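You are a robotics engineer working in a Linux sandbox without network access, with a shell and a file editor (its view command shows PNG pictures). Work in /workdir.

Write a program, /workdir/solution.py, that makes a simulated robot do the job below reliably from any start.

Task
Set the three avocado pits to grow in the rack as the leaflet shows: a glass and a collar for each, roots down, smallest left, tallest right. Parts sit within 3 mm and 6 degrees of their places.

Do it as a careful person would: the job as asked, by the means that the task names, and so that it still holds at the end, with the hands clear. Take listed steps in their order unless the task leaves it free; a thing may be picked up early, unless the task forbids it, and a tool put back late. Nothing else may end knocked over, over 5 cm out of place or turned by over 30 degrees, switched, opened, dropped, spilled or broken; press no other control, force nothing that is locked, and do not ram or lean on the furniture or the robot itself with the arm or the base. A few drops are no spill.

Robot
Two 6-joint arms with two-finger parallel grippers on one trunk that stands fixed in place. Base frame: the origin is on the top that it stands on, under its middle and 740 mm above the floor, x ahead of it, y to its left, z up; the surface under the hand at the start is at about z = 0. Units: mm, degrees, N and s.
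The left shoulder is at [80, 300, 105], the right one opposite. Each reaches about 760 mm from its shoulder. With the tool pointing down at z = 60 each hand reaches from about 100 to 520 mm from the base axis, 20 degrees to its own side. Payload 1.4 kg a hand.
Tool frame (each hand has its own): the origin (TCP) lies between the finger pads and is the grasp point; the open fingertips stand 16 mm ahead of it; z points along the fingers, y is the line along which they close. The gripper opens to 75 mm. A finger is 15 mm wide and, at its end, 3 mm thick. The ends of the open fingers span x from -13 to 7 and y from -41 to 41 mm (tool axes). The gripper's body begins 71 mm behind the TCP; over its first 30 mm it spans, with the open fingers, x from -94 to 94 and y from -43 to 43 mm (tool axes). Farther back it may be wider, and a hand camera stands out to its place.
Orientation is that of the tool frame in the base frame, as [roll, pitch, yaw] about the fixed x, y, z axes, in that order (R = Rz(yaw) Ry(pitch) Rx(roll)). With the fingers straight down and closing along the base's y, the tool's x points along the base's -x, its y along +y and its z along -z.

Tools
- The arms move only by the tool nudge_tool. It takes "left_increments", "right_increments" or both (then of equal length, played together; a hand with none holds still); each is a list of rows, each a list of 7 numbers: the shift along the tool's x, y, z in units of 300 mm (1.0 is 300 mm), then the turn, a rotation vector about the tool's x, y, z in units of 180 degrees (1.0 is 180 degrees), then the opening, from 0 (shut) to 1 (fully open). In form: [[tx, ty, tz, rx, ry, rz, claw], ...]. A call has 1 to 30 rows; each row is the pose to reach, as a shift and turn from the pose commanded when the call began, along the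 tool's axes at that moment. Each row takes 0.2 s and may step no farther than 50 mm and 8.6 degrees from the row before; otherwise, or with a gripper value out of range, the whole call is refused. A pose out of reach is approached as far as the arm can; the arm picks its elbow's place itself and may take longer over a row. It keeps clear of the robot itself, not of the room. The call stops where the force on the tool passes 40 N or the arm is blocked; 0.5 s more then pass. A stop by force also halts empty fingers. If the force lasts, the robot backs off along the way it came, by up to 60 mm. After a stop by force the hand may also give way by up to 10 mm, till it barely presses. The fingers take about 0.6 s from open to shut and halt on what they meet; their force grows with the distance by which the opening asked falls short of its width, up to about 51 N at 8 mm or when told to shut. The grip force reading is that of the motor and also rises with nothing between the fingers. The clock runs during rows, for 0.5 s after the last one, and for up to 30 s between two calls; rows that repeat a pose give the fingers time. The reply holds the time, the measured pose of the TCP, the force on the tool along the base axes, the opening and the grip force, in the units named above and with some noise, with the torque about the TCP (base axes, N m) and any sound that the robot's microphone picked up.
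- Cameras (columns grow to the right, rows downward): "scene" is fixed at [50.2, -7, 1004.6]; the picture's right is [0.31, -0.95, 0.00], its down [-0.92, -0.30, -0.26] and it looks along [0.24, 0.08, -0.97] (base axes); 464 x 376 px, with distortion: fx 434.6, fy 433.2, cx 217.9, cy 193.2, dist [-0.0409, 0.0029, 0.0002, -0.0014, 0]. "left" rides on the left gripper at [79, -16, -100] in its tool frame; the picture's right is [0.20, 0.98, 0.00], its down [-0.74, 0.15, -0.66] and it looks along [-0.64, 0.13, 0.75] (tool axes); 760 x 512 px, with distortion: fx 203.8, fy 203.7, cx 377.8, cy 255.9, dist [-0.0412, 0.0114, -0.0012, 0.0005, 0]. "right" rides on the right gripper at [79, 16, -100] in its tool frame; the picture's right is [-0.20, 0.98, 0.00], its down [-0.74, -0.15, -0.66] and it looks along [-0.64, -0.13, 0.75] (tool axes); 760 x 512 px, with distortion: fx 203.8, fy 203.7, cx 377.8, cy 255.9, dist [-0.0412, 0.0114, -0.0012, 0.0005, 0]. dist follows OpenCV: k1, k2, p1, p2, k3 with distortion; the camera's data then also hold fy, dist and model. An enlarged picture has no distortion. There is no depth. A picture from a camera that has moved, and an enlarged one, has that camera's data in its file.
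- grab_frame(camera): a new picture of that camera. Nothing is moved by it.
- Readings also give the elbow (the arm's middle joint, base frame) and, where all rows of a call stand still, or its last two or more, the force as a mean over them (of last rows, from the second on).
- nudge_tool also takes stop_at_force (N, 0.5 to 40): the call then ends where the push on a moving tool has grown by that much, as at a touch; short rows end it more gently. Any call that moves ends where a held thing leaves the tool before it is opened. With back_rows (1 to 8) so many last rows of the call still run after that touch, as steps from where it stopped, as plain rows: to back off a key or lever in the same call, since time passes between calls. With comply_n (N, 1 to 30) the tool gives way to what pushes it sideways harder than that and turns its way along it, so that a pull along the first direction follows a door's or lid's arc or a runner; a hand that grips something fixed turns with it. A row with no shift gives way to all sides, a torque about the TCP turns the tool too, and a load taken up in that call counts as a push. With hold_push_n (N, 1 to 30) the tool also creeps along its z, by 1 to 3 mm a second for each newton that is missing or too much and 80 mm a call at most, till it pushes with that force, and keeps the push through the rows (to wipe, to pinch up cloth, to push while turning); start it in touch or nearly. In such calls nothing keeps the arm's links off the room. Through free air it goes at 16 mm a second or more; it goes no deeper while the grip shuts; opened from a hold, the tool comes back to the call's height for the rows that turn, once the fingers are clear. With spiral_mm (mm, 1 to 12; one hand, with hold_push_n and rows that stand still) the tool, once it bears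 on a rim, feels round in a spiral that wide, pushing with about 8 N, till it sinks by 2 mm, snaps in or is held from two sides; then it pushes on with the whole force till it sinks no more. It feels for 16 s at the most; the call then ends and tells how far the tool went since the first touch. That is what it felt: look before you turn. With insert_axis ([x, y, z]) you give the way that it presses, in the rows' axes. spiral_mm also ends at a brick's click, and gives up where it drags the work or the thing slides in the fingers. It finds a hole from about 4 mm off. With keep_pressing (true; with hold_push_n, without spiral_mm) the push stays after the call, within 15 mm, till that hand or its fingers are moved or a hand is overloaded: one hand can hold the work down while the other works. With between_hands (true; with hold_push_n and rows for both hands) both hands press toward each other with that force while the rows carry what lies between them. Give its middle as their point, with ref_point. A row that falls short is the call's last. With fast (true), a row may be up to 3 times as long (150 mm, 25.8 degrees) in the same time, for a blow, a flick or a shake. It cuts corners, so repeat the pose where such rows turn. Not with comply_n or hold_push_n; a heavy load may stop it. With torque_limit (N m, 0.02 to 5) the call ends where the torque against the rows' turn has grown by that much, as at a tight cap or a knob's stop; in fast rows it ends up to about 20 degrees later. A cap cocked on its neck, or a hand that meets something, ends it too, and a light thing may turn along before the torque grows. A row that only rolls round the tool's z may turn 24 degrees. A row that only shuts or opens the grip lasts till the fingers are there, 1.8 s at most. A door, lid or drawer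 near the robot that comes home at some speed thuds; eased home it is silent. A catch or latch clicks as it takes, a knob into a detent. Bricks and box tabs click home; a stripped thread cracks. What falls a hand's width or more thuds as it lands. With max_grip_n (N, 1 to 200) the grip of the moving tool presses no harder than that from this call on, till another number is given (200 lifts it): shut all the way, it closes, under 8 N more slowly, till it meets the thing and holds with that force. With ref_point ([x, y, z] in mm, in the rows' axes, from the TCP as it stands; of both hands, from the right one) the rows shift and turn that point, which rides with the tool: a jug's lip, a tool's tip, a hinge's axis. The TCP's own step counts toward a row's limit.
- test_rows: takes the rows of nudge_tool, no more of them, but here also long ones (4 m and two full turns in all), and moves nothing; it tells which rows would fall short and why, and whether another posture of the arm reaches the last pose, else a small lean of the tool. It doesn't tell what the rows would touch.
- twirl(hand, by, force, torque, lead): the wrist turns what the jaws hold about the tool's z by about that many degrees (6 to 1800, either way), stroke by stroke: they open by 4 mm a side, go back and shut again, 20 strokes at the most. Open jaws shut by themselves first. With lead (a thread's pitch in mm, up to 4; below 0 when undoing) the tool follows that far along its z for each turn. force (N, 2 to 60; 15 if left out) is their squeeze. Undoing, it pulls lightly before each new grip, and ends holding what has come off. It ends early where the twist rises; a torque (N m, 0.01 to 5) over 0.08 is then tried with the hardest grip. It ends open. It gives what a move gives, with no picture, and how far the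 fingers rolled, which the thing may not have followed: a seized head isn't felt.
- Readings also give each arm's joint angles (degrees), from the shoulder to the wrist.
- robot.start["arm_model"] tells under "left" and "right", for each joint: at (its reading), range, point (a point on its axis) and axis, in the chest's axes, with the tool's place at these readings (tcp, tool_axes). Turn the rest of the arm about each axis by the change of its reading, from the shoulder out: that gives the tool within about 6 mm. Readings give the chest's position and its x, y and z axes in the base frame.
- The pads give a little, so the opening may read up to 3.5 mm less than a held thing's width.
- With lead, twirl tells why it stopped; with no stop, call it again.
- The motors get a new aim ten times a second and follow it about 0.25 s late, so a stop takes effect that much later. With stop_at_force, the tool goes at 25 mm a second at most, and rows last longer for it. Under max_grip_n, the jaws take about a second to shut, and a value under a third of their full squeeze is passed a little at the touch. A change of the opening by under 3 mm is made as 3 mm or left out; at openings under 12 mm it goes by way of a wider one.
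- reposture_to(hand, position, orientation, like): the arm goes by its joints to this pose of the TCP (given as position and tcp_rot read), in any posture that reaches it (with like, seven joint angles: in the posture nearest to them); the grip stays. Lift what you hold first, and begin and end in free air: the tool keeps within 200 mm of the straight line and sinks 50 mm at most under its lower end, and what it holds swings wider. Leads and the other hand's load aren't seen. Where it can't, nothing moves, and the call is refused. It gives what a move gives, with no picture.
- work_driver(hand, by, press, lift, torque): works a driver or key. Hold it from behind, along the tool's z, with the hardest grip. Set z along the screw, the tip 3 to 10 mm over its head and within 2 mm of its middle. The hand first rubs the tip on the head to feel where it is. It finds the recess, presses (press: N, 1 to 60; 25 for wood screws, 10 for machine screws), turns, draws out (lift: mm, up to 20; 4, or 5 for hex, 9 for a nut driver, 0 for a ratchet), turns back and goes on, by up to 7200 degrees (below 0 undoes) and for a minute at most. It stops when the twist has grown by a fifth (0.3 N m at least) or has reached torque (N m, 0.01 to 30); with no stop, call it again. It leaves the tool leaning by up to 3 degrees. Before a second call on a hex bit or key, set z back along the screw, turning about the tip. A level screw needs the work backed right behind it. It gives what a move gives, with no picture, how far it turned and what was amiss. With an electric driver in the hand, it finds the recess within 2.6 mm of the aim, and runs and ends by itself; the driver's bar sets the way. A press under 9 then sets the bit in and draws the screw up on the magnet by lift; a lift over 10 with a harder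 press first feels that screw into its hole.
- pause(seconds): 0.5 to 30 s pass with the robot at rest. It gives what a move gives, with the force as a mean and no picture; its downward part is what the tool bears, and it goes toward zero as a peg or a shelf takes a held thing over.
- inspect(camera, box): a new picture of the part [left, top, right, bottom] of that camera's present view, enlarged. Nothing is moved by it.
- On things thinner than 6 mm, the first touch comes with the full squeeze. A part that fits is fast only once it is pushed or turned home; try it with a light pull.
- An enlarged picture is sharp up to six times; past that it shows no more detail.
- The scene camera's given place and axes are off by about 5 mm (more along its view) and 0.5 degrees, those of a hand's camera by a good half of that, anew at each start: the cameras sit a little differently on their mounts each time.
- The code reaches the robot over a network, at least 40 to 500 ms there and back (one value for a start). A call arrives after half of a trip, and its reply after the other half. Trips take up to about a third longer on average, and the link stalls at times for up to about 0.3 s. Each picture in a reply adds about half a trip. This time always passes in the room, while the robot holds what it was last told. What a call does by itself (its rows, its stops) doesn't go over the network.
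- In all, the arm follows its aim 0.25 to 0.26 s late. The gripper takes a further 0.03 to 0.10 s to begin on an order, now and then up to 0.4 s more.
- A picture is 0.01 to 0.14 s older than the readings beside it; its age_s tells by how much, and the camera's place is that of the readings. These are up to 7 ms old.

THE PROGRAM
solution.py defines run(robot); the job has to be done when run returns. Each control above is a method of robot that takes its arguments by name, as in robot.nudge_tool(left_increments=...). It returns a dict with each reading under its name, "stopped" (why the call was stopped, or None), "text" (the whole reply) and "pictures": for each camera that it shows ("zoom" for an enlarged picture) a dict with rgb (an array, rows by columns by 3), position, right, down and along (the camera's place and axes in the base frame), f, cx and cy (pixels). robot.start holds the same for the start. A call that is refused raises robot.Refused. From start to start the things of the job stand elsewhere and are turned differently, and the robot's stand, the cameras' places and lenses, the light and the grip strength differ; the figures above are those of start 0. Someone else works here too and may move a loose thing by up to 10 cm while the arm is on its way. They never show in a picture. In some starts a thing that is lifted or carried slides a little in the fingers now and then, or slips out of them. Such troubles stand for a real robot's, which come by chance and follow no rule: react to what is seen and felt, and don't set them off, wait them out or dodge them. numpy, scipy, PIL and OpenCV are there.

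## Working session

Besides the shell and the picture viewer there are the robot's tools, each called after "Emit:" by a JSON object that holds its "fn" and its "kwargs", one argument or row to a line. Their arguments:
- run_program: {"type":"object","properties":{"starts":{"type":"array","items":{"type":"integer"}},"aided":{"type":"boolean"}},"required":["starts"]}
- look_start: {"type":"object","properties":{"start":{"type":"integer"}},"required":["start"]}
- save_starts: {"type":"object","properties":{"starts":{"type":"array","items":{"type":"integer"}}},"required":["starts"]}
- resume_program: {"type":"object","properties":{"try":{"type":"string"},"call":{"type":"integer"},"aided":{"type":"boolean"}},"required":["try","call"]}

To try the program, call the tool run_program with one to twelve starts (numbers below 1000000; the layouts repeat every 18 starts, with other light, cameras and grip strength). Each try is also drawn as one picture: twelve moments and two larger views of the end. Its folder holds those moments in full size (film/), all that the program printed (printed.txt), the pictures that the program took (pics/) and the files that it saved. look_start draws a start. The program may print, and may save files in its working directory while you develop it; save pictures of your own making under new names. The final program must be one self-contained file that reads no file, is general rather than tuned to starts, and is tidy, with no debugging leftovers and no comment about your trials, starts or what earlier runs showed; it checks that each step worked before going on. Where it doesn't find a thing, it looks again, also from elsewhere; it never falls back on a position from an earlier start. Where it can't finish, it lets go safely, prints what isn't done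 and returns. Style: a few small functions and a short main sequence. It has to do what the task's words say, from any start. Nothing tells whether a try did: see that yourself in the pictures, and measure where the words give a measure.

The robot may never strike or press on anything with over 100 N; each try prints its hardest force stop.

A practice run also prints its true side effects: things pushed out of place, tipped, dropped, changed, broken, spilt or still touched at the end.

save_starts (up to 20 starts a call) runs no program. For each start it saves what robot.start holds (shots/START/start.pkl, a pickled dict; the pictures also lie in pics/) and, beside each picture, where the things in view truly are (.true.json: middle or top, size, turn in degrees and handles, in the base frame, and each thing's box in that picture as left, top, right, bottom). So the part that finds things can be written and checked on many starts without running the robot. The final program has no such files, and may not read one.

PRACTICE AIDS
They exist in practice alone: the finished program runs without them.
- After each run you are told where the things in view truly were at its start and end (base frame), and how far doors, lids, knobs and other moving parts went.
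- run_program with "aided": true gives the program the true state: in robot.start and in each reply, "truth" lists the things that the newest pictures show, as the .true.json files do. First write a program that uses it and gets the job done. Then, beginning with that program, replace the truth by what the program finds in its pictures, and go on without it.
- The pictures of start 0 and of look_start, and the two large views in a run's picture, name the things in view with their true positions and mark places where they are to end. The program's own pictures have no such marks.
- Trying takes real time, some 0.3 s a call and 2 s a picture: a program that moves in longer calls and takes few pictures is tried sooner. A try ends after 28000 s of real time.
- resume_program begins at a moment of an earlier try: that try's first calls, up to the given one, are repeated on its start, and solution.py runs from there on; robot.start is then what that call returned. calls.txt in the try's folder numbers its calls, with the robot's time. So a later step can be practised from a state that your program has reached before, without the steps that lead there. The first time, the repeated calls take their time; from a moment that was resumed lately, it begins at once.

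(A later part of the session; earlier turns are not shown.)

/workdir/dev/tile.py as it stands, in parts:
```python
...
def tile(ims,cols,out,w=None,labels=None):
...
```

```bash
cd /workdir; cat src/50_cell.py src/60_look.py
```

```text
# --------------------------------------------------------------------- the cell

# grips: tool poses in the part's frame, the best first. offers: grips that leave room
# for the other hand's. width, force: the gap and the squeeze when it is held. seat:
# the height of its place in the rack. depth: how far it goes in from where it enters.
Kind = namedtuple("Kind", "name shape grips offers width force seat depth")


def grips_at(height, leans, contact=(0, 0, 0)):
    """Tool poses that bring a point between the pads to this height on a part's axis."""
    return list(slide(Z, height) @ turn(Y, 180 - np.array(leans)) @ inverse(shift(contact)))


def pit_kind(name, root_end, stem_end, leafy=False):
    spare = grips_at(2, [-90, 105, -75, -105, 120, -60, -120, 135], (0.5, 0, 11))
    askew = [grip @ turn(Z, angle) for grip in spare[:5] for angle in (-25, 25)]
    grips = grips_at(0.5, [75, 82, 67, 90, 60], (7, 0, 10)) + spare + askew
    return Kind(name, pit_shape(root_end, stem_end, leafy), grips, [], 36, 15, 129, -4 - root_end)


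def kinds_in_order():
    """The kind of part for each step of the leaflet."""
    grips = (grips_at(85, [30, 40, 20, 10, 0]) + grips_at(81, [50, 60, 70, 78], (0, 0, 4))
             + grips_at(60, [55, 45, 65], (0, 0, 6)))
    offers = (grips_at(40, [-90, 110, -110, 130, -130, -70], (0, 0, 6))
              + grips_at(28, [90, 75, -50], (0, 0, 6)) + grips_at(58, [-90, -110, 120], (0, 0, 6))
              + grips_at(5, [180, 160, -160]))
    glass = Kind("glass", glass_shape(), grips, offers, 40, 30, RACK_FLOOR, RACK_TOP - RACK_FLOOR)
    grips = grips_at(18, [16, 24, 8, 0, 32, 40], (-2, 0, 4))
    offers = grips_at(17.5, [180, 160, -160, 135, -135, 110, -110, -90], (0.5, 0, 12))
    collar = Kind("collar", collar_shape(), grips, offers, 54, 30, 101, 9)
    return [glass] * 3 + [collar] * 3 + [
        pit_kind("split pit", -44, 25.8), pit_kind("budding pit", -60, 47.8),
        pit_kind("leafy pit", -79, 71.5, leafy=True)]


class Part(Thing):
    def __init__(self, estimate, kind):
        super().__init__(estimate, kind.name, kind.shape)
        self.kind, self.is_pit, self.taken_from = kind, kind.shape.colour == SEED, None


BEARINGS = around(1, 0)[::3]
PATIENCE = 7


class Cell:
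    """The robot, and all that is known about the things around it.

    placed: the part for each step that is done. heading: the way along the rack from left
    to right. extent: for each bearing, how far out the job's things have been seen.
    setbacks: how many there have been since a step was last done. bumps: the tool poses
    in which a hand was held up since then.
    """

    def __init__(self, robot):
        self.robot, self.estimate = robot, Estimate()
        self.random = np.random.default_rng(0)
        self.arms = [Arm(self.estimate, name, robot.start) for name in ("left", "right")]
        self.scene = Camera(self.estimate, "scene", robot.start)
        self.rack = Thing(self.estimate, "rack", rack_shape())
        self.leaflet = Thing(self.estimate, "leaflet", leaflet_shape())
        self.parts = [Part(self.estimate, kind) for kind in kinds_in_order()]
        self.placed, self.heading, self.setbacks, self.bumps = {}, None, 0, []
        self.extent = np.full(len(BEARINGS), -1000.0)

    def other(self, arm):
        return self.arms[arm is self.arms[0]]

    def things(self, but=None):
        return [thing for thing in [self.rack, self.leaflet] + self.parts
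                if thing.known and thing is not but]

    def lost(self):
        return [thing for thing in [self.rack] + self.parts if not thing.known]

    def seeking(self):
        return bool(self.lost()) and self.setbacks <= PATIENCE

    def lose(self, thing):
        if any(arm.held is thing for arm in self.arms):
            return
        for part in self.parts:
            if part.is_pit and part.carrier is thing:
                self.lose(part)
        thing.forget()
        self.bumps = []
        self.placed = {step: part for step, part in self.placed.items() if part is not thing}

    def open_steps(self):
        return [step for step in range(len(self.parts)) if step not in self.placed]

    def place(self, step):
        """Where the part of this step belongs."""
        along = HOLE_PITCH * (step % 3 - 1)
        return self.rack.pose() @ shift((along, 0, self.parts[step].kind.seat))

    def bearer(self, step):
        """What centres the part of this step: a pit's collar, or else the rack."""
        return self.placed.get(step - 3, self.rack) if self.parts[step].is_pit else self.rack


# ----------------------------------------------------------------- keeping clear

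LOST_HEIGHT, CLUTTER_HEIGHT, BARE_AROUND, OPEN_AROUND = 130, 50, 45, 180
PARKED = np.array([0, -20, 58, 66, 90, 0])


def trunk_distance(points):
    """Distance to the trunk, and to the room around the plates that the arms stand on."""
    trunk = length(points[..., :2]) - np.where(points[..., Z] < 130, 55, 30)
    return np.minimum(trunk, box_distance(np.abs(points), (60, 300, 0), (36, 100, 32)) - 18)


def unknown_distance(cell, points):
    """Distance to what may be around the job's area: low clutter, and walls farther off."""
    out = points @ BEARINGS.T
    clutter = np.maximum(points[..., Z] - CLUTTER_HEIGHT, BARE_AROUND + (cell.extent - out).min(-1))
    spanned = np.max([cell.extent] + [BEARINGS @ arm.foot[:3, 3] for arm in cell.arms], 0)
    ahead_and_aside = [0, 4, 12]
    return np.minimum(clutter, OPEN_AROUND + (spanned - out)[..., ahead_and_aside].min(-1))


def lost_distance(cell, arm, points):
    """Distance to where a lost thing may be: on the table, or on the rack if the arm isn't."""
    def over_rack(points):
        from_rack = moved(inverse(cell.rack.pose()), points)
        return box_distance(from_rack, (0, 0, 100), (130, 45, LOST_HEIGHT))

    centres, radii = arm.balls(arm.joints, arm.felt_gap)
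    off_rack = cell.rack.known and np.all(over_rack(centres) > radii)
    return np.minimum(points[..., Z] - LOST_HEIGHT, over_rack(points) if off_rack else np.inf)


def room_around(cell, points, but=None):
    return np.min([points[..., Z], trunk_distance(points), unknown_distance(cell, points)]
                  + [thing.distance(points) for thing in cell.things(but)], 0)


def clearances(cell, arm, joints, gap, part=None):
    """Room around each sphere of the arm and its load, at these joint readings.

    With a part given, it is the room for handling that part with the other arm parked.
    """
    centres, radii = arm.balls(joints, gap)
    upper, hand = len(np.vstack(LINK_BALLS[:2])), len(np.vstack(LINK_BALLS))
    if arm.held and not part:
        pose = arm.links(joints)[-1] @ inverse(arm.pose()) @ arm.held.pose()
        centres = np.concatenate([centres, moved(pose, arm.held.shape.balls[:, :3])], -2)
        radii = np.r_[radii, arm.held.shape.balls[:, 3]]
    other = cell.other(arm)
    apart = ball_distance(centres, *other.balls(PARKED if part else other.joints, FULL_GAP))
    room = np.minimum(room_around(cell, centres, part or arm.held), apart - (40 if part else 15))
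    own = ball_distance(centres[..., hand:, :], centres[..., :upper, :], radii[:upper])
    room[..., hand:] = np.minimum(room[..., hand:], own - 15)
    if cell.seeking():
        lost = lost_distance(cell, arm, centres[..., upper:, :])
        room[..., upper:] = np.minimum(room[..., upper:], lost)
    return (room - radii)[..., len(LINK_BALLS[0]):]


def subdivided(corners, count):
    return np.vstack([corners[0]] + [np.linspace(start, end, count + 1)[1:]
                                     for start, end in zip(corners, corners[1:])])


def is_clear(cell, arm, corners, distance):
    """Whether a path keeps this distance, or gains it where its ends have less."""
    joints = subdivided(corners, 12)
    if joint_margin(joints).min() < min(2, joint_margin(joints[0])):
        return False
    room = clearances(cell, arm, joints, arm.felt_gap)
    way = np.r_[0, np.cumsum(length(np.diff(joints, axis=0)))][:, None]
    wanted = np.minimum(room[0] + way / 2, room[-1] + (way[-1] - way) / 2) - 3
    return np.all(room >= np.minimum(wanted, distance))


def route(cell, arm, goal):
    """Corners of a free path to these joint readings: straight, or bent at random."""
    straight = arm.joints + np.outer([0, 0.15, 0.85, 1], goal - arm.joints)
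    for distance, size in product((25, 12), np.linspace(0, 40, 300)):
        bends = size * (cell.random.normal(size=6) + 0.4 * cell.random.normal(size=(2, 6)))
        corners = straight + np.pad(bends * (0.5, 1, 1, 1, 0.7, 0.5), ((1, 1), (0, 0)))
        if is_clear(cell, arm, corners, distance):
            return corners
    raise Blocked(f"no free path for the {arm.name} arm")


# ----------------------------------------------------------------------- moving

def send(cell, arm, readings, **options):
    """Move through these tool readings in one call; tells why it stopped early."""
    twists = twist_between(arm.reading, np.array(readings)) / spread(300, 180)
    rows = np.c_[twists, np.full(len(twists), arm.gap / FULL_GAP)].tolist()
    try:
        reply = cell.robot.nudge_tool(**{arm.name + "_increments": rows}, **options)
    except cell.robot.Refused as refusal:
        raise Setback(f"a move was refused: {refusal}") from refusal
    arm.read(reply)
    return reply["stopped"] or next((key for key in reply if "out of reach" in key), None)


def give_way(cell, arm, reason):
    """End a move that gets no farther, and note the pose so that later plans avoid it."""
    cell.bumps.append(arm.pose())
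    raise Setback(f"the {arm.name} arm fell short: {reason}")


def follow(cell, arm, corners, pace):
    """Move along a path in joint space at about this many mm a row."""
    joints = subdivided(corners, 200)
    readings = arm.reading_at(joints)
    steps = twist_between(readings[:-1], readings[1:])
    rows = np.r_[0, np.cumsum(np.maximum(length(steps[:, :3]) / pace, length(steps[:, 3:]) / 6))]
    marks = np.linspace(0, rows[-1], int(rows[-1]) + 2)[1:]
    chosen = np.r_[np.searchsorted(rows, marks), -1]
    for part in np.array_split(chosen, len(chosen) // 30 + 1):
        stopped = send(cell, arm, readings[part])
        if stopped or length(twist_between(arm.reading, readings[part[-1]])) > 25:
            give_way(cell, arm, stopped or "it didn't follow")


def glide(cell, arm, tool, pace=15):
    """Move the tool straight to this pose."""
    start = arm.pose()
    line = start @ from_twist(np.outer(np.linspace(0, 1, 6), twist_between(start, tool)))
    joints = arm.solve(line[1:])
    if joint_margin(joints).min() < -1:
        raise Setback(f"a pose is out of the {arm.name} arm's reach")
    follow(cell, arm, np.vstack([arm.joints, joints]), pace)


def settle(cell, arm, tool, tolerance, point=(0, 0, 0)):
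    """Glide until a point that rides on the tool is this near to where it belongs.

    Each move ends a little at random, so a small tolerance takes many.
    """
    shortfall, free_force = np.zeros(3), arm.force
    for attempt in range(25):
        if length((moved(arm.pose(), [point]) - moved(tool, [point])) / tolerance)[0] < 1:
            return
        aim = arm.pose() @ from_twist(twist_between(arm.pose(), tool) * (0.7 if attempt else 1))
        glide(cell, arm, aim)
        shortfall += (aim - arm.pose())[:3, 3]
        if length(shortfall) > 10 or length(arm.force - free_force) > 15:
            give_way(cell, arm, "something is in the way")


def travel(cell, arm, joints):
    follow(cell, arm, route(cell, arm, joints), 30)


def park(cell, arm):
    if length(arm.joints - PARKED) > 5:
        travel(cell, arm, PARKED)


def set_fingers(cell, arm, gap, **options):
    arm.gap = gap
    send(cell, arm, [arm.reading] * 5, **options)


# ---------------------------------------------------------------------- looking

def meets(thing, points, rays):
    pose = thing.pose()
    return ray_hits(thing.shape.distance, moved(inverse(pose), points),
                    unit(rays) @ pose[:3, :3], length(rays))


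def hidden_from(cell, eye, points, but=None, arms=None):
    """Which points an arm or a thing keeps an eye from seeing."""
    rays = eye - points
    hidden = ray_hits(trunk_distance, points, unit(rays), 0.8 * length(rays))
    for thing in cell.things(but):
        if thing.shape.colour != GLASS or but:
            hidden |= meets(thing, points, rays)
    for arm, joints in arms or [(arm, arm.joints) for arm in cell.arms]:
        centres, radii = arm.balls(joints, arm.felt_gap)
        apart = length(centres - eye)
        along = np.clip(unit(-rays) @ (centres - eye).T, 0, length(rays)[:, None])
        misses = length(eye - along[..., None] * unit(rays)[:, None] - centres)
        hidden |= ((misses < radii * (1.1 + radii / 200) + 2) & (apart > radii + 25)).any(1)
    return hidden


def hidden_in(cell, camera, but=None):
    """Tests points in a camera's frame: are they hidden, and is a brown thing behind them?"""
    pose = camera.pose()

    def test(seen):
        points, backed = moved(pose, seen), np.zeros(len(seen), bool)
        for thing in cell.things(but):
            if thing.shape.colour in (WOOD, CLAY, SEED):
                backed |= meets(thing, points, 400 * unit(points - pose[:3, 3]))
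        return hidden_from(cell, pose[:3, 3], points, but), backed
    return test


def outline_points(thing):
    return moved(thing.pose(), thing.shape.edges.points[::7])


def close_picture(cell, camera, points, margin):
    """An enlarged picture of these points with so many mm around them, if they show."""
    view, seen = camera.view, moved(inverse(camera.pose()), points)
    seen = seen[view.contains(view.project(seen))]
    if not len(seen):
        return None
    pixels = view.project(seen)
    half = np.ptp(pixels, axis=0) / 2 + margin * view.focal / np.median(seen[:, Z])
    half = view.size * np.clip(np.max(half / view.size), 1 / 12, 1 / 2)
    middle = np.clip((pixels.min(0) + pixels.max(0)) / 2, half, view.size - half)
    box = np.rint(np.r_[middle - half, middle + half]).astype(int).tolist()
    return Picture(cell.robot.inspect(camera=camera.name, box=box)["pictures"]["zoom"], camera)


def observe(cell, picture, thing):
    """Correct the estimate by how a thing shows; tells whether its outline was found.

    The answer is None where too little of the thing is in sight.
    """
    if not picture:
        return None
    camera, estimate = picture.camera, cell.estimate
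    block = np.union1d(camera.blocks(), thing.blocks())

    def seen_pose():
        return inverse(camera.pose()) @ thing.pose()

    hidden = hidden_in(cell, camera, thing)
    jacobian = estimate.jacobian(seen_pose, block)
    expected = 2 * estimate.spread_of(jacobian) + np.diag(spread(1, 0.5) ** 2)
    slack = jacobian[:, thing.block] * thing.freedom
    fit = fit_outline(picture, thing.shape, seen_pose(), expected, hidden)
    for size in (1, 6):
        if fit.count and fit.share < 0.85:
            prior = expected + size * slack @ slack.T
            looser = fit_outline(picture, thing.shape, seen_pose(), prior, hidden)
            fit = looser if looser.share > fit.share + 0.05 + 12 / fit.count else fit
    found = bool(fit.share > (0.78 if thing is cell.rack else 0.62))
    if found:
        measured = seen_pose() @ from_twist(fit.offset)
        noise = fit.noise + np.diag(spread(0.1, 0.1) ** 2)
        if estimate.surprise(jacobian, fit.offset, noise) > 25:
            estimate.loosen(thing.block, thing.freedom / 2)
            if camera.carrier:
                estimate.loosen(camera.carrier.play, 2 * Arm.PLAY)
        noise *= max(1, estimate.surprise(jacobian, fit.offset, noise) / 12)
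        estimate.update(seen_pose, block, measured, noise)
    return found if found or fit.count > 50 else None


def look(cell, camera, things, margin=15):
    """Observe these things in one enlarged picture; tells for each whether it was seen."""
    picture = close_picture(cell, camera, np.vstack([outline_points(t) for t in things]), margin)
    return [observe(cell, picture, thing) for thing in things]


def cameras_of(cell):
    return [arm.camera for arm in cell.arms] + [cell.scene]


def look_all_round(cell, things):
    """Look with every camera; tells for each thing whether most that could saw it."""
    answers = zip(*[look(cell, camera, things) for camera in cameras_of(cell)])
    return [seen.count(True) >= seen.count(False) if set(seen) != {None} else None
            for seen in answers]


def keep_track(cell):
    """Make sure that nothing on the table or on top of the glasses has been moved."""
    tops = [part for step, part in cell.placed.items() if step >= 3 and step + 3 not in cell.placed]
    things = [thing for thing in cell.things(but=cell.leaflet) if not thing.carrier] + tops
    seen = dict(zip(things, look(cell, cell.scene, things)))
    if len(tops) > 1 and all(seen[part] for part in tops):
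        seen[cell.rack] = True
    for thing in things:
        if not seen[thing] and look_all_round(cell, [thing]) == [False]:
            cell.lose(thing)
            raise Setback(f"the {thing.name} isn't where it was")


def viewpoint(arm, target, distance, slant):
    """The point so far over a target, on a line that slants toward the arm's foot."""
    x, y = arm.foot[:2, 3] - target[:2]
    return target + distance * (turn(Z, np.degrees(np.arctan2(y, x))) @ turn(Y, slant))[:3, Z]


def random_postures(cell):
    low, high = (-70, -50, 35, -75, 30, -100), (90, 60, 160, 80, 150, 100)
    return cell.random.uniform(low, high, (30000, 6))


def go_and_face(cell, arm, points, eye, keep_off=()):
    """Bring an arm's camera near this eye point if it can, with a free sight of these points.

    keep_off lists postures that the other arm is going to take.
    """
    other = cell.other(arm)
    postures = np.vstack([arm.joints, random_postures(cell)])
    cameras = arm.links(postures)[-1] @ arm.camera.local
    aimed = unit(moved(inverse(cameras), [points.mean(0)])[:, 0]) @ (0, -0.4, 0.92) > 0.95
    postures, eyes = postures[aimed], cameras[aimed, :3, 3]
    room = clearances(cell, arm, postures, arm.felt_gap).min(-1)
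    centres, radii = arm.balls(postures, arm.felt_gap)
    for joints in keep_off:
        apart = ball_distance(centres, *other.balls(joints, FULL_GAP)) - radii
        room = np.fmin(room, apart.min(-1) - 20)
    way = length(postures - arm.joints)
    costs = length(eyes - eye) + 0.4 * way + 40 * (way > 0)
    free = np.flatnonzero((room > 35) & (joint_margin(postures) > 5))
    nearest = sorted(free, key=costs.item)[:40]
    for index in nearest:
        arms = [(arm, postures[index]), (other, other.joints)]
        costs[index] += 600 * hidden_from(cell, eyes[index], points, arms=arms).mean()
    for index in sorted(nearest, key=costs.item)[:4]:
        with suppress(Blocked):
            if way[index]:
                travel(cell, arm, postures[index])
            return
```

```bash
cd /workdir; head -c 1500 runs/036_start14124/calls.txt; echo; cat dev/ct.py; cat dev/hooks.py; cat dev/build.py; cat dev/xr.py; cat dev/v1.py
```

```text
1 5.1 s nudge_tool
2 10.0 s nudge_tool
3 10.1 s grab_frame
4 10.3 s grab_frame
5 10.6 s grab_frame
6 13.1 s inspect
7 13.3 s inspect
8 14.5 s inspect
9 14.8 s grab_frame
10 15.1 s inspect
11 15.4 s grab_frame
12 15.6 s inspect
13 15.9 s grab_frame
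14 20.9 s nudge_tool
15 23.1 s nudge_tool
16 23.3 s inspect
17 23.6 s grab_frame
18 23.9 s inspect
19 24.2 s grab_frame
20 24.4 s inspect
21 24.7 s grab_frame
22 26.4 s inspect
23 26.6 s inspect
24 35.3 s inspect
25 35.6 s inspect
26 41.9 s inspect
27 42.2 s inspect
28 46.2 s inspect
29 46.5 s inspect
30 47.1 s inspect
31 47.4 s inspect
32 48.0 s inspect
33 48.5 s inspect
34 48.7 s inspect
35 49.6 s inspect
36 49.8 s inspect
37 50.5 s inspect
38 50.7 s inspect
39 55.4 s nudge_tool
40 61.2 s nudge_tool
41 61.4 s inspect
42 61.8 s grab_frame
43 62.0 s inspect
44 62.5 s grab_frame
45 62.7 s inspect
46 63.1 s grab_frame
47 63.6 s inspect
48 63.8 s inspect
49 66.7 s nudge_tool
50 66.8 s inspect
51 70.3 s nudge_tool
52 70.5 s inspect
53 70.9 s inspect
54 72.1 s inspect
55 72.5 s inspect
56 72.8 s inspect
57 73.0 s inspect
58 73.4 s inspect
59 73.7 s inspect
60 73.9 s inspect
61 74.2 s inspect
62 74.5 s inspect
63 81.4 s nudge_tool
64 86.3 s nudge_tool
65 86.4 s inspect
66 87.8 s inspect
67 88.0 s inspect
68 89.5 s nudge_tool
69 89.6 s inspect
70 91.1 s nudge_tool
71 92.1 s nudge_tool
72 94.6 s nudge_tool
73 96.5 s nudge_tool
74 96.6 s inspect
75 97.0 s inspect
76 100.7 s nudge_tool
77 104.4 s nudge_tool
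78 104.5 s inspect
79 105.0 s inspe
"""ct.py RUN n hand x y z : nearest balls when the tool (posture of picture n) is at x y z"""
from rp import *
def ct(run,n,h,pos):
    R=Run(run);n=max(k for k in R.ns if k<=n);R.restore(n);c=R.cell;a=c.arms[h=='r']
    T=a.pose();T[:3,3]=pos;j=a.solve(T);cen,rad=a.balls(j,a.felt_gap);cen,rad=cen[2:],rad[2:]
    print(run,n,'joints',j.round(0),'up in tool',T[2,:3])
    out=[]
    fs=[(t.name,t.distance) for t in c.things(a.held)]+[('table',lambda p:p[...,2]),('trunk',trunk_distance),('other',lambda p:ball_distance(p,*c.other(a).balls(c.other(a).joints,50)))]
    for name,f in fs:
        d=f(cen)-rad;i=d.argmin()
        g=unit(np.array([(f(cen[i:i+1]+e)-f(cen[i:i+1]-e))[0] for e in np.eye(3)]))
        out.append((d[i],name,i,moved(inverse(T),cen[i:i+1])[0].round(0),rad[i],'point',moved(inverse(T),[cen[i]-g*(d[i]+rad[i])])[0].round(0),'n',g))
    for o in sorted(out,key=lambda o:o[0])[:2]: print('   %.1f'%o[0],*o[1:])
if __name__=='__main__':
    ct('031_start108',356,'r',(241.2,-193.6,26.6))
    ct('033_start15',647,'l',(425.7,-195.9,28.4))
    ct('033_start12',607,'r',(221.8,-55.8,63.1))
    ct('033_start12',670,'l',(404.8,16.3,145.1))
    ct('033_start11',266,'r',(279.7,-87.6,61.7))
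# ---- development hooks
import pickle as _pk, time as _time, os as _os, traceback as _tb, sys as _sys
np.set_printoptions(precision=1, suppress=True, linewidth=170)
_LOG = open('log.txt', 'w'); _N = [0]; _TRUTH = {}; _T0 = _time.time(); _CELL = []; _SIM = [0]
_os.makedirs('ov', exist_ok=True); _os.makedirs('st', exist_ok=True)
def log(*a): print('%4.0f/%3.0f/%4.0f' % (_time.time() - _T0, _time.process_time(), _SIM[0]), *a, file=_LOG, flush=True)
def _state(cell):
    names = {id(t): i for i, t in enumerate(_all(cell) + cell.arms)}
    return dict(e=cell.estimate.errors.copy(), c=cell.estimate.covariance.astype(np.float32), extent=cell.extent, placed={k: cell.parts.index(p) for k, p in cell.placed.items()}, heading=cell.heading,
                things=[(t.local, t.freedom, names.get(id(t.carrier))) for t in _all(cell)],
                arms=[(a.reading, a.joints, a.felt_gap, a.gap, names.get(id(a.held))) for a in cell.arms])
def _all(cell): return [cell.scene, cell.arms[0].camera, cell.arms[1].camera, cell.rack, cell.leaflet] + cell.parts
class _Robot:
    def __init__(s, r):
        s.r = r; s.start = r.start; s.Refused = r.Refused; s.truth = r.start.get('truth')
        _pk.dump(r.start, open('st/start.pkl', 'wb'))
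    def __getattr__(s, name):
        def call(**kw):
            reply = getattr(s.r, name)(**kw); _N[0] += 1
            if reply.get('time_s'): _SIM[0] = reply['time_s']
            if reply.get('pictures'):
                s.truth = reply.get('truth')
                data = dict(list(reply['pictures'].values())[0]); data.pop('rgb')
                _pk.dump(dict(state=_state(_CELL[0]), data=data, cam=kw['camera'], truth=s.truth), open('st/%03d.pkl' % _N[0], 'wb'))
            else:
                odd = {k: v for k, v in reply.items() if v is not None and 'joints allow' not in k and not k.startswith(('left_', 'right_', 'chest', 'text', 'time_s', 'pictures', 'truth'))}
                if odd: log('   #%d' % _N[0], odd)
            return reply
        return call
_Cell = Cell
def Cell(robot):
    _CELL.append(_Cell(_Robot(robot))); return _CELL[0]
_send = send
def send(cell, arm, readings, **o):
    r = _send(cell, arm, readings, **o)
    log('  #%d' % _N[0], arm.name[0], _sys._getframe(2).f_code.co_name, len(readings), 'at', arm.pose()[:3, 3], 'err', (arm.reading - readings[-1])[:3, 3], 'F', arm.force, 'gap', arm.felt_gap, o or '')
    return r
_fit = fit_outline; _FITS = []
def fit_outline(picture, shape, pose, prior, hidden):
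    f = _fit(picture, shape, pose, prior, hidden); _FITS.append((f, pose, hidden)); return f
_observe = observe
def truth_of(cell, thing):
    c = moved(thing.pose(), [(0, 0, {'glass': 45, 'collar': 12, 'rack': 41, 'split pit': -9.1, 'budding pit': -6.1, 'leafy pit': 11.2}[thing.name])])[0]
    ts = [t for t in cell.robot.truth or [] if thing.name.split()[0] in t['name']]
    if not ts: return ''
    t = min(ts, key=lambda t: length(t['centre'] - c))
    return 'est-true %s tilt %.1f/%s' % (c - t['centre'], tilt(thing.pose()), t['tilt'])
def observe(cell, picture, thing):
    if not picture: return None
    _FITS.clear(); share = _observe(cell, picture, thing)
    f, pose, hidden = max(_FITS, key=lambda t: t[0].share)
    log('   #%d' % _N[0], picture.camera.name[0], thing.name + (str(cell.parts.index(thing)) if thing in cell.parts else ''), 'share', ['%.2f' % t[0].share for t in _FITS], 'n', f.count, 'off', f.offset, truth_of(cell, thing))
    if not hasattr(picture, 'ov'): picture.ov = np.clip(picture.rgb, 0, 255).astype(np.uint8)[..., ::-1].copy(); picture.n = _N[0]
    if f.count:
        pose = pose @ from_twist(f.offset); e = visible_edges(thing.shape, pose, picture, hidden)
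        for p in picture.project(moved(pose, e.points)): cv2.circle(picture.ov, tuple(np.rint(p).astype(int)), 1, (255, 0, 0) if share else (0, 0, 255), -1)
    cv2.imwrite('ov/%03d_%s.jpg' % (picture.n, picture.camera.name[0]), picture.ov)
    return share
def _sb(s, *a):
    Exception.__init__(s, *a); log('SETBACK #%d' % _N[0], *a); _pk.dump(dict(state=_state(_CELL[0])), open('st/%03d_setback.pkl' % _N[0], 'wb'))
Setback.__init__ = _sb
_lettering = lettering
def lettering(cell, picture, side):
    r = _lettering(cell, picture, side); log('LETTER #%d' % _N[0], side, '%.2f' % r); return r
_identify = identify; _evidence = evidence_for; _EV = []
def evidence_for(*a): _EV.append(_evidence(*a)); return _EV[-1]
def identify(cell, things, poses, carrier=None):
    _EV.clear(); _identify(cell, things, poses, carrier); got = [t for t in things if t.known]
    ev = np.reshape(_EV, (len({t.name for t in things}), len(poses), -1)).sum(-1).max(1)
    log('IDENT #%d' % _N[0], poses[0][:2, 3], len(poses), ev.round(), got[0].name + ' tilt %.0f' % tilt(got[0].pose()) if got else 'rejected ' + things[0].name)
_do_step = do_step
def do_step(cell, step):
    P = cell.rack.pose(); log('STEP #%d' % _N[0], step, 'rack', P[:2, 3], round(np.degrees(np.arctan2(P[1, 0], P[0, 0])), 1)); _do_step(cell, step)
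_pick = pick
def pick(cell, arm, part, grip):
    log('PICK #%d' % _N[0], arm.name, part.name, 'lean %.0f' % np.degrees(np.arctan2(-grip[2, 0], -grip[2, 2])), part.pose()[:3, 3]); _pick(cell, arm, part, grip)
_meet = plan_meeting
def plan_meeting(cell, giver, place):
    q, grip = _meet(cell, giver, place); log('MEET #%d' % _N[0], giver.name, q, 'lean %.0f' % (180 - tilt(grip))); return q, grip
_sits = sits_in_place
def sits_in_place(cell, part, step):
    r = _sits(cell, part, step)
    if part.known: e = inverse(cell.place(step)) @ part.pose(); log('CHECK #%d' % _N[0], part.name, r, e[:3, 3], truth_of(cell, part) or 'tilt %.1f' % tilt(e))
    return r
_run = run
def run(robot):
    try: _run(robot)
    except Exception: log('CRASH', _tb.format_exc())
    if robot.start.get('truth') is not None:
        ts = {}
        for c in ('scene', 'left', 'right'): ts.update({(t['name'], tuple(t['centre'])): t for t in robot.grab_frame(camera=c)['truth']})
        log('END', [(t['name'][:5], t['tilt']) for t in ts.values() if t['centre'][2] > 60 and 'leaflet' not in t['name']])
import glob,sys
src=''.join(open(f).read() for f in sorted(glob.glob('/workdir/src/*.py'))).rstrip()+'\n'
open('/workdir/dev/sol.py','w').write(src)
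if len(sys.argv)>1:
    extra=''.join('\n\n'+open(f'/workdir/dev/{a}.py').read() for a in sys.argv[1:] if a!='final')
    open('/workdir/solution.py','w').write(src+extra)
def resumed(robot, d, n):
    """A cell with the state that run d had at picture n."""
    import pickle
    d = '/workdir/runs/' + d
    class P:
        start = pickle.load(open(d + '/st/start.pkl', 'rb'))
        def __getattr__(s, k): return getattr(robot, k)
    c = Cell(P()); st = pickle.load(open(d + '/st/%s.pkl' % n, 'rb'))['state']; A = _all(c) + c.arms
    c.estimate.errors, c.estimate.covariance, c.extent, c.heading = st['e'], st['c'].astype(float), st['extent'], st['heading']
    c.placed = {k: c.parts[i] for k, i in st['placed'].items()}
    for t, (l, f, k) in zip(A, st['things']): t.local, t.freedom, t.carrier = l, f, None if k is None else A[k]
    for a, v in zip(c.arms, st['arms']): a.reading, a.joints, a.felt_gap, a.gap = v[:4]; a.held = None if v[4] is None else A[v[4]]
    return c
"""v1.py RUN n n [RUN n ...]"""
from rp import *
ims=[];L=[]
for a in sys.argv[1:]:
    if '_' in a: R=Run(a);continue
    n=int(a)
    if n in R.files:
        g=glob.glob(R.d+'/ov/%03d_*.jpg'%n)
        ims.append(cv2.imread(g[0] if g else R.files[n]));L.append('%s %d %s'%(R.d[-2:],n,R.rec(n)['cam']))
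if os.path.exists('/workdir/view/a.png'): os.remove('/workdir/view/a.png')
tile(ims,min(3,len(ims)),'/workdir/view/a.png',w=600,labels=L)
```

```bash
cd /workdir; grep -n "stop_at_force" runs/036_start14124/calls.txt | cut -c1-120 | head -20; echo; grep -n "stop_at_force" runs/036_start19169/calls.txt | cut -c1-120 | head -20; ls runs/036_start19169/pics | head
```

```text
000_left.json
000_left.png
000_right.json
000_right.png
000_scene.json
000_scene.png
004_left.json
004_left.png
006_right.json
006_right.png
```

```bash
cd /workdir; awk '{printf "%s:%s%s ", $1,$2,substr($4,1,1)}' runs/036_start14124/calls.txt | cut -c1-3200; echo; ls runs/036_start14124/pics | grep png | sed -n '40,140p' | tr '\n' ' '; cat dev/tile.py; cat dev/endv.py; cat runs/036_start14124/pics/$(ls runs/036_start14124/pics | grep json | sed -n 70p)
```

```text
1:5.1n 2:10.0n 3:10.1g 4:10.3g 5:10.6g 6:13.1i 7:13.3i 8:14.5i 9:14.8g 10:15.1i 11:15.4g 12:15.6i 13:15.9g 14:20.9n 15:23.1n 16:23.3i 17:23.6g 18:23.9i 19:24.2g 20:24.4i 21:24.7g 22:26.4i 23:26.6i 24:35.3i 25:35.6i 26:41.9i 27:42.2i 28:46.2i 29:46.5i 30:47.1i 31:47.4i 32:48.0i 33:48.5i 34:48.7i 35:49.6i 36:49.8i 37:50.5i 38:50.7i 39:55.4n 40:61.2n 41:61.4i 42:61.8g 43:62.0i 44:62.5g 45:62.7i 46:63.1g 47:63.6i 48:63.8i 49:66.7n 50:66.8i 51:70.3n 52:70.5i 53:70.9i 54:72.1i 55:72.5i 56:72.8i 57:73.0i 58:73.4i 59:73.7i 60:73.9i 61:74.2i 62:74.5i 63:81.4n 64:86.3n 65:86.4i 66:87.8i 67:88.0i 68:89.5n 69:89.6i 70:91.1n 71:92.1n 72:94.6n 73:96.5n 74:96.6i 75:97.0i 76:100.7n 77:104.4n 78:104.5i 79:105.0i 80:105.6i 81:107.0n 82:108.0n 83:108.2i 84:108.7i 85:109.2i 86:110.5n 87:114.4n 88:116.3n 89:118.2n 90:118.3i 91:118.9i 92:119.4i 93:119.7i 94:120.6i 95:121.0i 96:121.4i 97:121.6i 98:125.6n 99:128.9n 100:129.0i 101:130.0i 102:130.2i 103:130.5i 104:132.2n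 105:132.3i 106:133.8n 107:134.9n 108:135.9n 109:137.0n 110:138.1n 111:139.1n 112:141.4n 113:143.2n 114:143.4i 115:143.8i 116:147.3n 117:151.4n 118:151.5i 119:152.0i 120:152.6i 121:154.1n 122:155.2n 123:155.3i 124:155.8i 125:156.4i 126:157.7n 127:158.8n 128:162.6n 129:164.5n 130:166.3n 131:166.7i 132:167.2i 133:167.8i 134:168.2i 135:169.0i 136:169.2i 137:173.4n 138:175.8n 139:176.0i 140:176.8i 141:177.1i 142:177.3i 143:179.0n 144:179.1i 145:180.7n 146:181.8n 147:184.0n 148:185.9n 149:186.0i 150:186.4i 151:189.7n 152:193.4n 153:193.6i 154:194.1i 155:194.7i 156:196.2n 157:196.3i 158:196.9i 159:197.4i 160:198.8n 161:199.8n 162:200.9n 163:204.2n 164:205.9n 165:210.3n 166:210.4i 167:211.0i 168:211.5i 169:217.2n 170:219.1n 171:220.9n 172:224.5n 173:228.0n 174:228.1i 175:229.2i 176:229.4i 177:233.3n 178:233.4i 179:234.2i 180:234.5i 181:234.7i 182:235.3i 183:235.9i 184:237.7n 185:237.9i 186:238.5i 187:239.1i 188:240.9n 189:242.0n 190:243.1n 191:246.7n 192:248.8n 193:250.2n 194:251.7n 195:255.2n 196:258.6n 197:264.4n 198:264.5i 199:264.9g 200:265.1i 201:265.5g 202:265.8i 203:266.1g 204:269.6i 205:269.8i 206:272.5i 207:273.4i 208:273.6i 209:292.4n 210:294.3n 211:294.4i 212:295.4i 213:295.6i 214:296.0i 215:297.5n 216:297.7i 217:298.2i 218:300.0n 219:301.0n 220:302.1n 221:304.3n 222:306.2n 223:306.4i 224:306.8i 225:317.7n 226:320.5n 227:320.7i 228:321.4i 229:321.7i 230:323.4n 231:323.5i 232:325.2n 233:326.3n 234:327.3n 235:329.6n 236:331.4n 237:333.3n 238:336.9n 239:337.1i 240:337.5i 241:340.9n 242:344.3n 243:344.5i 244:345.2i 245:345.8i 246:347.2n 247:348.3n 248:348.4i 249:349.2i 250:349.8i 251:351.0n 252:352.1n 253:353.1n 254:357.0n 255:358.9n 256:360.7n 257:360.9i 258:361.4i 259:361.9i 260:362.2i 261:362.9i 262:363.3i 263:363.5i 264:363.8i 265:364.1i 266:364.4i 267:364.7i 268:369.6n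 269:373.3n 270:373.4i 271:374.3i 272:374.5i 273:376.0n 274:376.2i 275:377.8n 276:378.9n 277:379.9n 278:382.4n 279:384.3n 280:384.4i 281:384.8i 282:390.2n 283:394.0n 284:394.1i 285:394.6i 286:395.2i 287:396.7n 288:397.8n 289:397.9i 290:398.4i 291:399.0i 292:400.3n 293:401.4n 294:402.7n 295:404.5n 296:406.4n 297:406.6i 298:407.1i 299:407.7i 300:408.0i 301:408.8i 302:409.2i 303:409.4i 304:409.8i 305:410.2i 306:414.2n 307:417.0n 308:417

052_zoom.png 053_right.png 054_zoom.png 055_scene.png 056_zoom.png 057_zoom.png 059_zoom.png 062_zoom.png 063_zoom.png 064_zoom.png 065_zoom.png 066_zoom.png 067_zoom.png 068_zoom.png 069_zoom.png 070_zoom.png 071_zoom.png 072_zoom.png 076_zoom.png 078_zoom.png 079_zoom.png 081_zoom.png 087_zoom.png 088_zoom.png 092_zoom.png 093_zoom.png 094_zoom.png 098_zoom.png 099_zoom.png 1002_zoom.png 1003_left.png 1004_zoom.png 1005_right.png 1006_zoom.png 1007_scene.png 1008_zoom.png 1009_zoom.png 100_zoom.png 1010_zoom.png 1011_zoom.png 1012_zoom.png 1015_zoom.png 1016_left.png 1017_zoom.png 1018_right.png 1019_zoom.png 1020_scene.png 1021_zoom.png 1022_zoom.png 1023_zoom.png 1024_zoom.png 1025_zoom.png 1026_zoom.png 1027_zoom.png 1028_zoom.png 1031_zoom.png 1032_left.png 1033_zoom.png 1034_right.png 1035_zoom.png 1036_scene.png 1037_zoom.png 1038_zoom.png 1039_zoom.png 1040_zoom.png 1041_zoom.png 1042_zoom.png 1043_zoom.png 1044_zoom.png 1049_zoom.png 1050_left.png 1051_zoom.png 1052_right.png 1053_zoom.png 1054_scene.png 1055_zoom.png 1056_zoom.png 1057_zoom.png 1058_zoom.png 1059_zoom.png 1061_zoom.png 1062_left.png 1063_zoom.png 1064_right.png 1065_zoom.png 1066_scene.png 1067_zoom.png 1068_zoom.png 1069_zoom.png 106_zoom.png 1070_zoom.png 1071_zoom.png 1072_zoom.png 1073_zoom.png 1074_zoom.png 1077_zoom.png 1078_left.png 1079_zoom.png 107_zoom.png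 1080_right.png 1081_zoom.png import sys,cv2,numpy as np
def tile(ims,cols,out,w=None,labels=None):
    w=w or max(i.shape[1] for i in ims)
    ims=[cv2.resize(i,(w,int(round(i.shape[0]*w/i.shape[1]))),interpolation=cv2.INTER_AREA if w<i.shape[1] else cv2.INTER_CUBIC) for i in ims]
    h=max(i.shape[0] for i in ims)
    rows=(len(ims)+cols-1)//cols
    g=np.zeros((rows*h,cols*w,3),np.uint8)
    for k,i in enumerate(ims):
        i=i.copy()
        if labels: cv2.putText(i,str(labels[k]),(4,16),0,0.5,(0,255,255),1)
        g[k//cols*h:k//cols*h+i.shape[0],k%cols*w:k%cols*w+w]=i
    cv2.imwrite(out,g)
if __name__=='__main__':
    out,cols,w=sys.argv[1],int(sys.argv[2]),int(sys.argv[3])
    fs=sys.argv[4:]
    tile([cv2.imread(f) for f in fs],cols,out,w,[f.split('/')[-3][-7:]+'/'+f.split('/')[-1][:-4] if f.count('/')>1 else f for f in fs])
import sys,glob,os
from PIL import Image,ImageDraw
runs=[r for a in sys.argv[2:] for r in sorted(glob.glob('/workdir/runs/'+a))]
n=int(sys.argv[1]);W,H=330,225
im=Image.new('RGB',(W*4,H*2*len(runs)))
for j,r in enumerate(runs):
    fs=sorted(glob.glob(r+'/pics/*.png'))[-8:]
    for i,f in enumerate(fs):
        p=Image.open(f).convert('RGB');p.thumbnail((W,H));ImageDraw.Draw(p).text((3,3),r[-12:]+' '+os.path.basename(f),fill='yellow');im.paste(p,(W*(i%4),H*(2*j+i//4)))
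im.save('/workdir/view/a.png')
{"position": [75.4, 201.6, 315.7], "right": [0.5154, 0.6256, -0.5857], "down": [0.6198, 0.1999, 0.7589], "along": [0.5918, -0.7541, -0.2847], "f": 203.8, "cx": 377.8, "cy": 255.9, "fy": 203.7, "dist": [-0.0412, 0.0114, -0.0012, 0.0005, 0], "model": "radial", "age_s": 0.035}
```

```bash
cd /workdir/dev; cat > pc.py <<'E'
"""pc.py RUN call call ... : tile the pictures that these calls took (works without hooks)"""
import sys,glob,os,cv2
from tile import tile
def pics(run):
    d='/workdir/runs/'+run
    calls=[l.split() for l in open(d+'/calls.txt') if l[0].isdigit()]
    pc=[c for c in calls if c[3] in('inspect','grab_frame')]
    fs=sorted((f for f in glob.glob(d+'/pics/*.png') if not os.path.basename(f).startswith('000')),key=lambda f:int(os.path.basename(f).split('_')[0]))
    if len(fs)!=len(pc): print('count',len(fs),len(pc))
    return {int(c[0]):(f,c[1]) for c,f in zip(pc,fs)}
if __name__=='__main__':
    ims=[];L=[]
    for a in sys.argv[1:]:
        if '_' in a: P=pics(a);continue
        ns=range(int(a.split('-')[0]),int(a.split('-')[-1])+1)
        for n in ns:
            if n in P: ims.append(cv2.imread(P[n][0]));L.append('%d %ss %s'%(n,P[n][1],os.path.basename(P[n][0])))
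    tile(ims,min(3,len(ims)),'/workdir/view/a.png',w=560,labels=L)
E
python3 pc.py 036_start14124 153-168; awk '{printf "%s:%s%s ", $1,$2,substr($4,1,1)}' ../runs/036_start19169/calls.txt | cut -c3500-7200
```

```text
5:446.9i 336:447.4i 337:447.9i 338:448.2i 339:450.1n 340:450.3i 341:451.9n 342:453.1n 343:454.2n 344:457.0n 345:459.0n 346:459.2i 347:459.8i 348:466.5n 349:470.4n 350:470.7i 351:471.2i 352:471.6i 353:472.3i 354:472.9i 355:474.5n 356:474.7i 357:475.4i 358:476.1i 359:477.4n 360:479.9n 361:480.2i 362:480.9i 363:481.6i 364:482.9n 365:484.5n 366:485.6n 367:487.6n 368:489.3n 369:489.6i 370:490.4i 371:491.1i 372:491.8i 373:492.4i 374:493.2i 375:493.6i 376:494.3i 377:494.8i 378:495.3i 379:495.7i 380:496.1i 381:496.5i 382:497.0i 383:497.5i 384:513.4n 385:519.3n 386:519.5i 387:520.4i 388:520.8i 389:521.2i 390:521.6i 391:522.1i 392:523.9n 393:524.2i 394:525.8n 395:527.0n 396:529.7n 397:531.6n 398:531.9i 399:532.4i 400:538.9n 401:539.2i 402:539.6i 403:545.1n 404:547.0n 405:549.0n 406:549.3i 407:550.4i 408:550.8i 409:551.2i 410:556.5n 411:560.4n 412:560.9i 413:561.6i 414:562.0i 415:562.4i 416:563.0i 417:563.4i 418:564.0i 419:564.4i 420:566.2n 421:566.4i 422:568.1n 423:569.3n 424:572.1n 425:574.0n 426:574.3i 427:574.8i 428:581.0n 429:585.1n 430:585.3i 431:585.9i 432:586.3i 433:586.7i 434:587.4i 435:588.0i 436:589.5n 437:589.8i 438:590.4i 439:591.0i 440:592.3n 441:593.5n 442:596.9n 443:597.1i 444:597.8i 445:598.6i 446:599.9n 447:601.0n 448:602.2n 449:603.8n 450:605.9n 451:607.8n 452:609.8n 453:610.0i 454:610.9i 455:611.6i 456:613.9n 457:614.2i 458:614.8i 459:615.5i 460:619.7n 461:620.0i 462:620.5i 463:621.1i 464:625.1n 465:629.3n 466:629.6i 467:630.5i 468:630.9i 469:635.0n 470:635.2i 471:635.8i 472:636.2i 473:636.7i 474:637.1i 475:637.7i 476:638.1i 477:638.5i 478:638.9i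 479:640.6n 480:641.0i 481:642.6n 482:643.7n 483:646.5n 484:648.7n 485:648.9i 486:649.4i 487:650.9n 488:654.8n 489:655.0i 490:655.6i 491:656.0i 492:656.4i 493:657.0i 494:657.7i 495:659.2n 496:659.4i 497:660.1i 498:660.7i 499:662.0n 500:665.3n 501:665.6i 502:666.2i 503:666.8i 504:668.1n 505:669.7n 506:670.9n 507:672.8n 508:674.8n 509:675.0i 510:675.7i 511:676.2i 512:678.9n 513:679.1i 514:679.7i 515:680.3i 516:685.3n 517:685.6i 518:686.2i 519:686.8i 520:687.3i 521:688.1i 522:688.5i 523:689.0i 524:689.4i 525:689.9i 526:690.4i 527:690.7i 528:691.2i 529:691.7i 530:695.5n 531:698.8n 532:699.1i 533:699.9i 534:700.5i 535:700.9i 536:701.3i 537:703.1n 538:703.3i 539:704.9n 540:706.1n 541:708.8n 542:710.7n 543:711.0i 544:711.5i 545:718.3n 546:722.4n 547:722.6i 548:723.1i 549:723.6i 550:724.4i 551:724.9i 552:725.3i 553:725.8i 554:726.3i 555:726.7i 556:727.3i 557:727.8i 558:731.7n 559:734.9n 560:738.6n 561:739.0i 562:739.5g 563:739.8g 564:740.2i 565:740.8g 566:745.2i 567:745.6i 568:748.4i 569:748.8i 570:752.2i 571:752.8i 572:753.2i 573:753.5i 574:754.0i 575:757.7n 576:761.3n 577:765.5n 578:765.8i 579:766.5i 580:767.0i 581:769.5n 582:770.6n 583:770.9i 584:771.7i 585:772.4i 586:774.4n 587:775.8n 588:777.5n 589:786.3n 590:786.5i 591:787.1i 592:787.7i 593:794.1n 594:796.0n 595:798.0n 596:799.5n 597:800.9n 598:804.9n 599:809.9n 600:810.1i 601:810.8i 602:811.2i 603:811.6i 604:824.7n 605:825.0i 606:825.6i 607:826.1i 608:826.5i 609:826.9i 610:827.3i 611:829.1n 612:829.3i 613:831.0n 614:832.1n 615:833.3n 616:836.1n 617:838.1n 618:838.3i 619:838.8i 620:849.1n 621:853.5n 622:853.7i 623:854.5i 624:856.3n 625:856.6i 626:858.3n 627:859.5n 628:860.6n 629:863.2n 630:865.1n 631:867.1n 632:871.0n 633:871.3i 634:871.8i 635:876.4n 636:876.7i 637:877.4i 638:879.0n 639:880.2n 640:880.4i 641:881.0i 642:882.4n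 643:883.6n 644:884.8n 645:885.9n 646:887.1n 647:888.3n 648:889.4n 649:890.8n 650:892.8n 651:894.9n 652:895.1i 653:896.2i 654:897.0i 655:898.1i 656:903.3n 657:903.5i 658:904.6i 659:905.4i 660:910.2n 661:915.0n 662:919.4n 663:923.2n 664:923.5i 665:924.0g 666:924.4i 667:924.9g 668:925.3i 669:925.8g 670:929.9i 671:930
```

View /workdir/view/a.png

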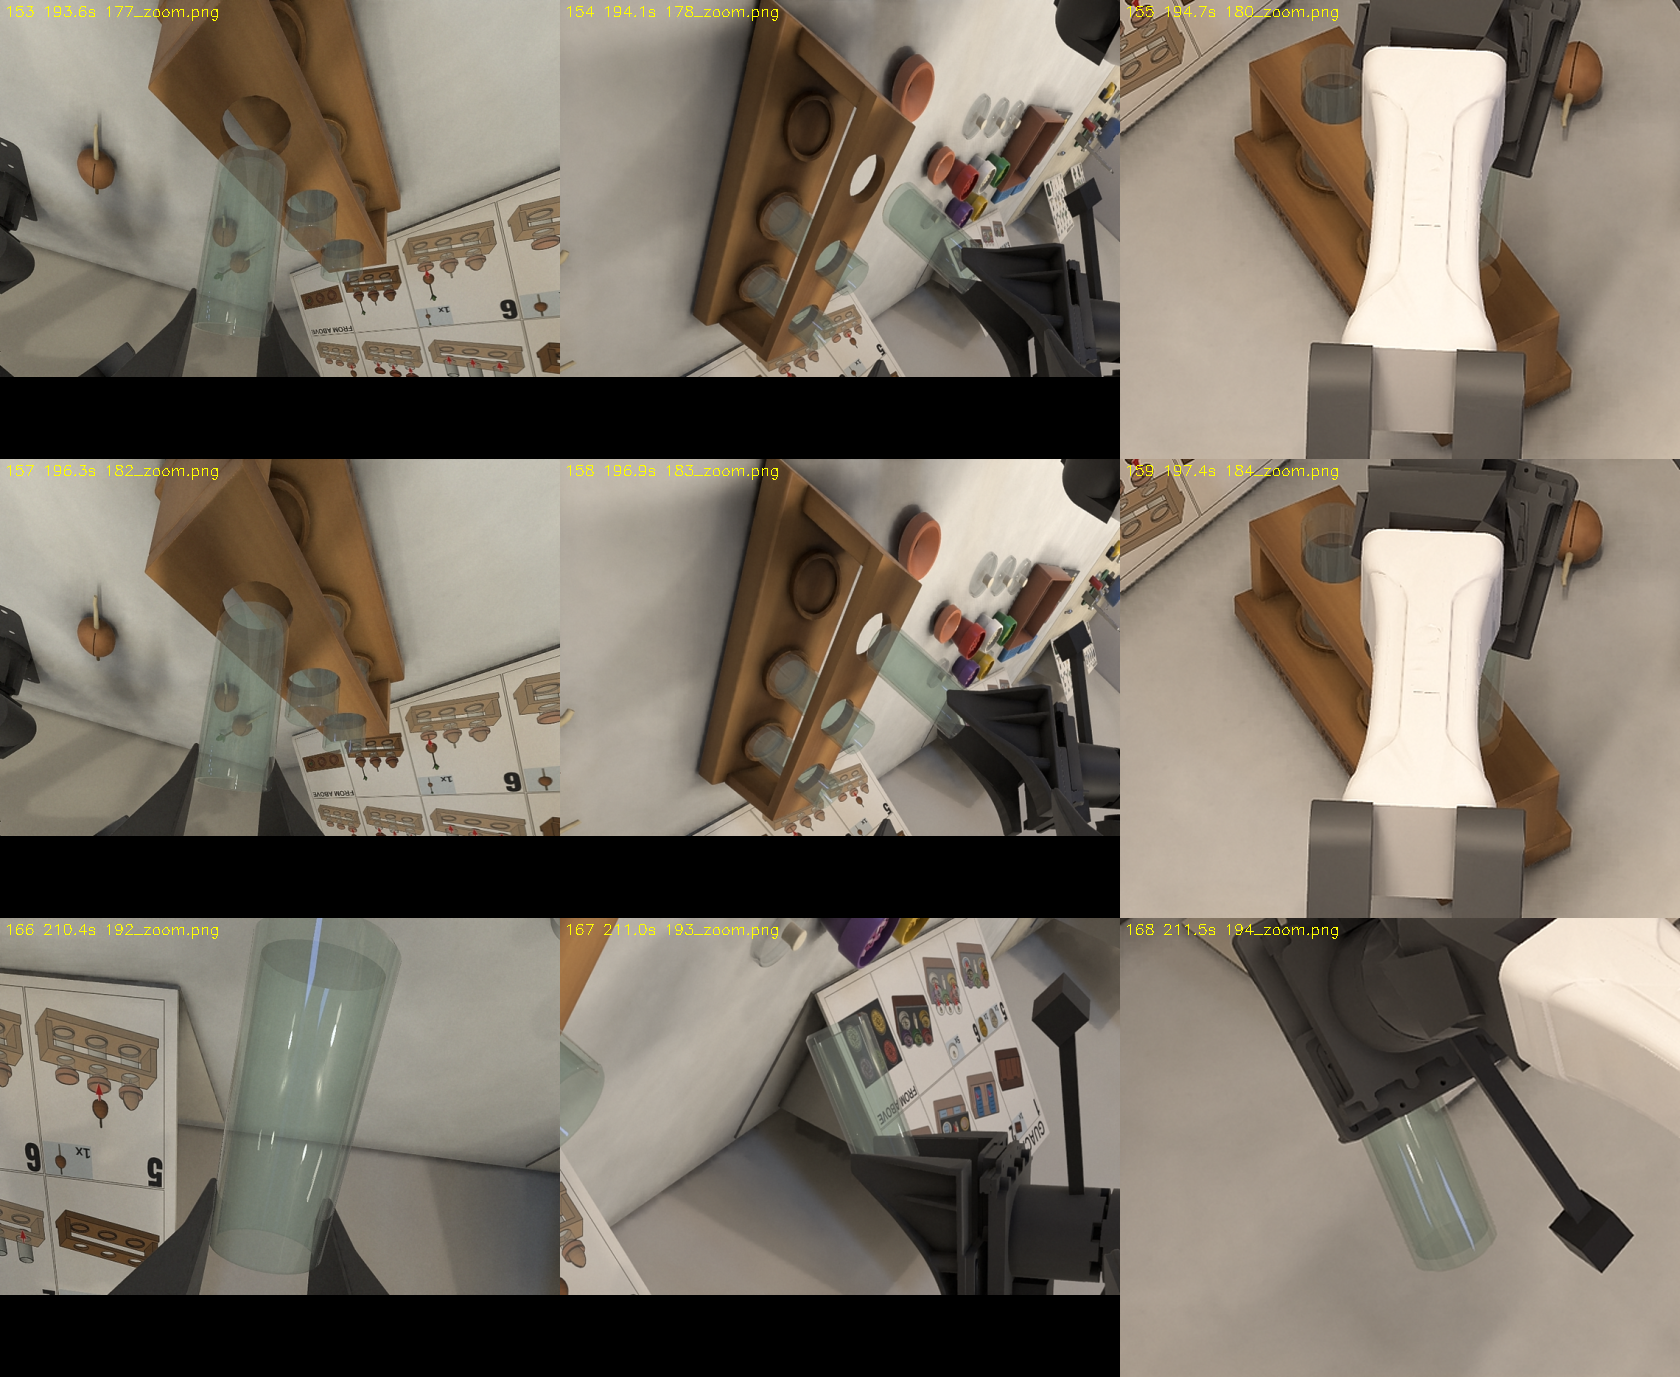

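```bash
cd /workdir/dev; python3 pc.py 036_start14124 174 178 181-187 204 205 211 214 216 217 223 224
```

```text
(no output)
```

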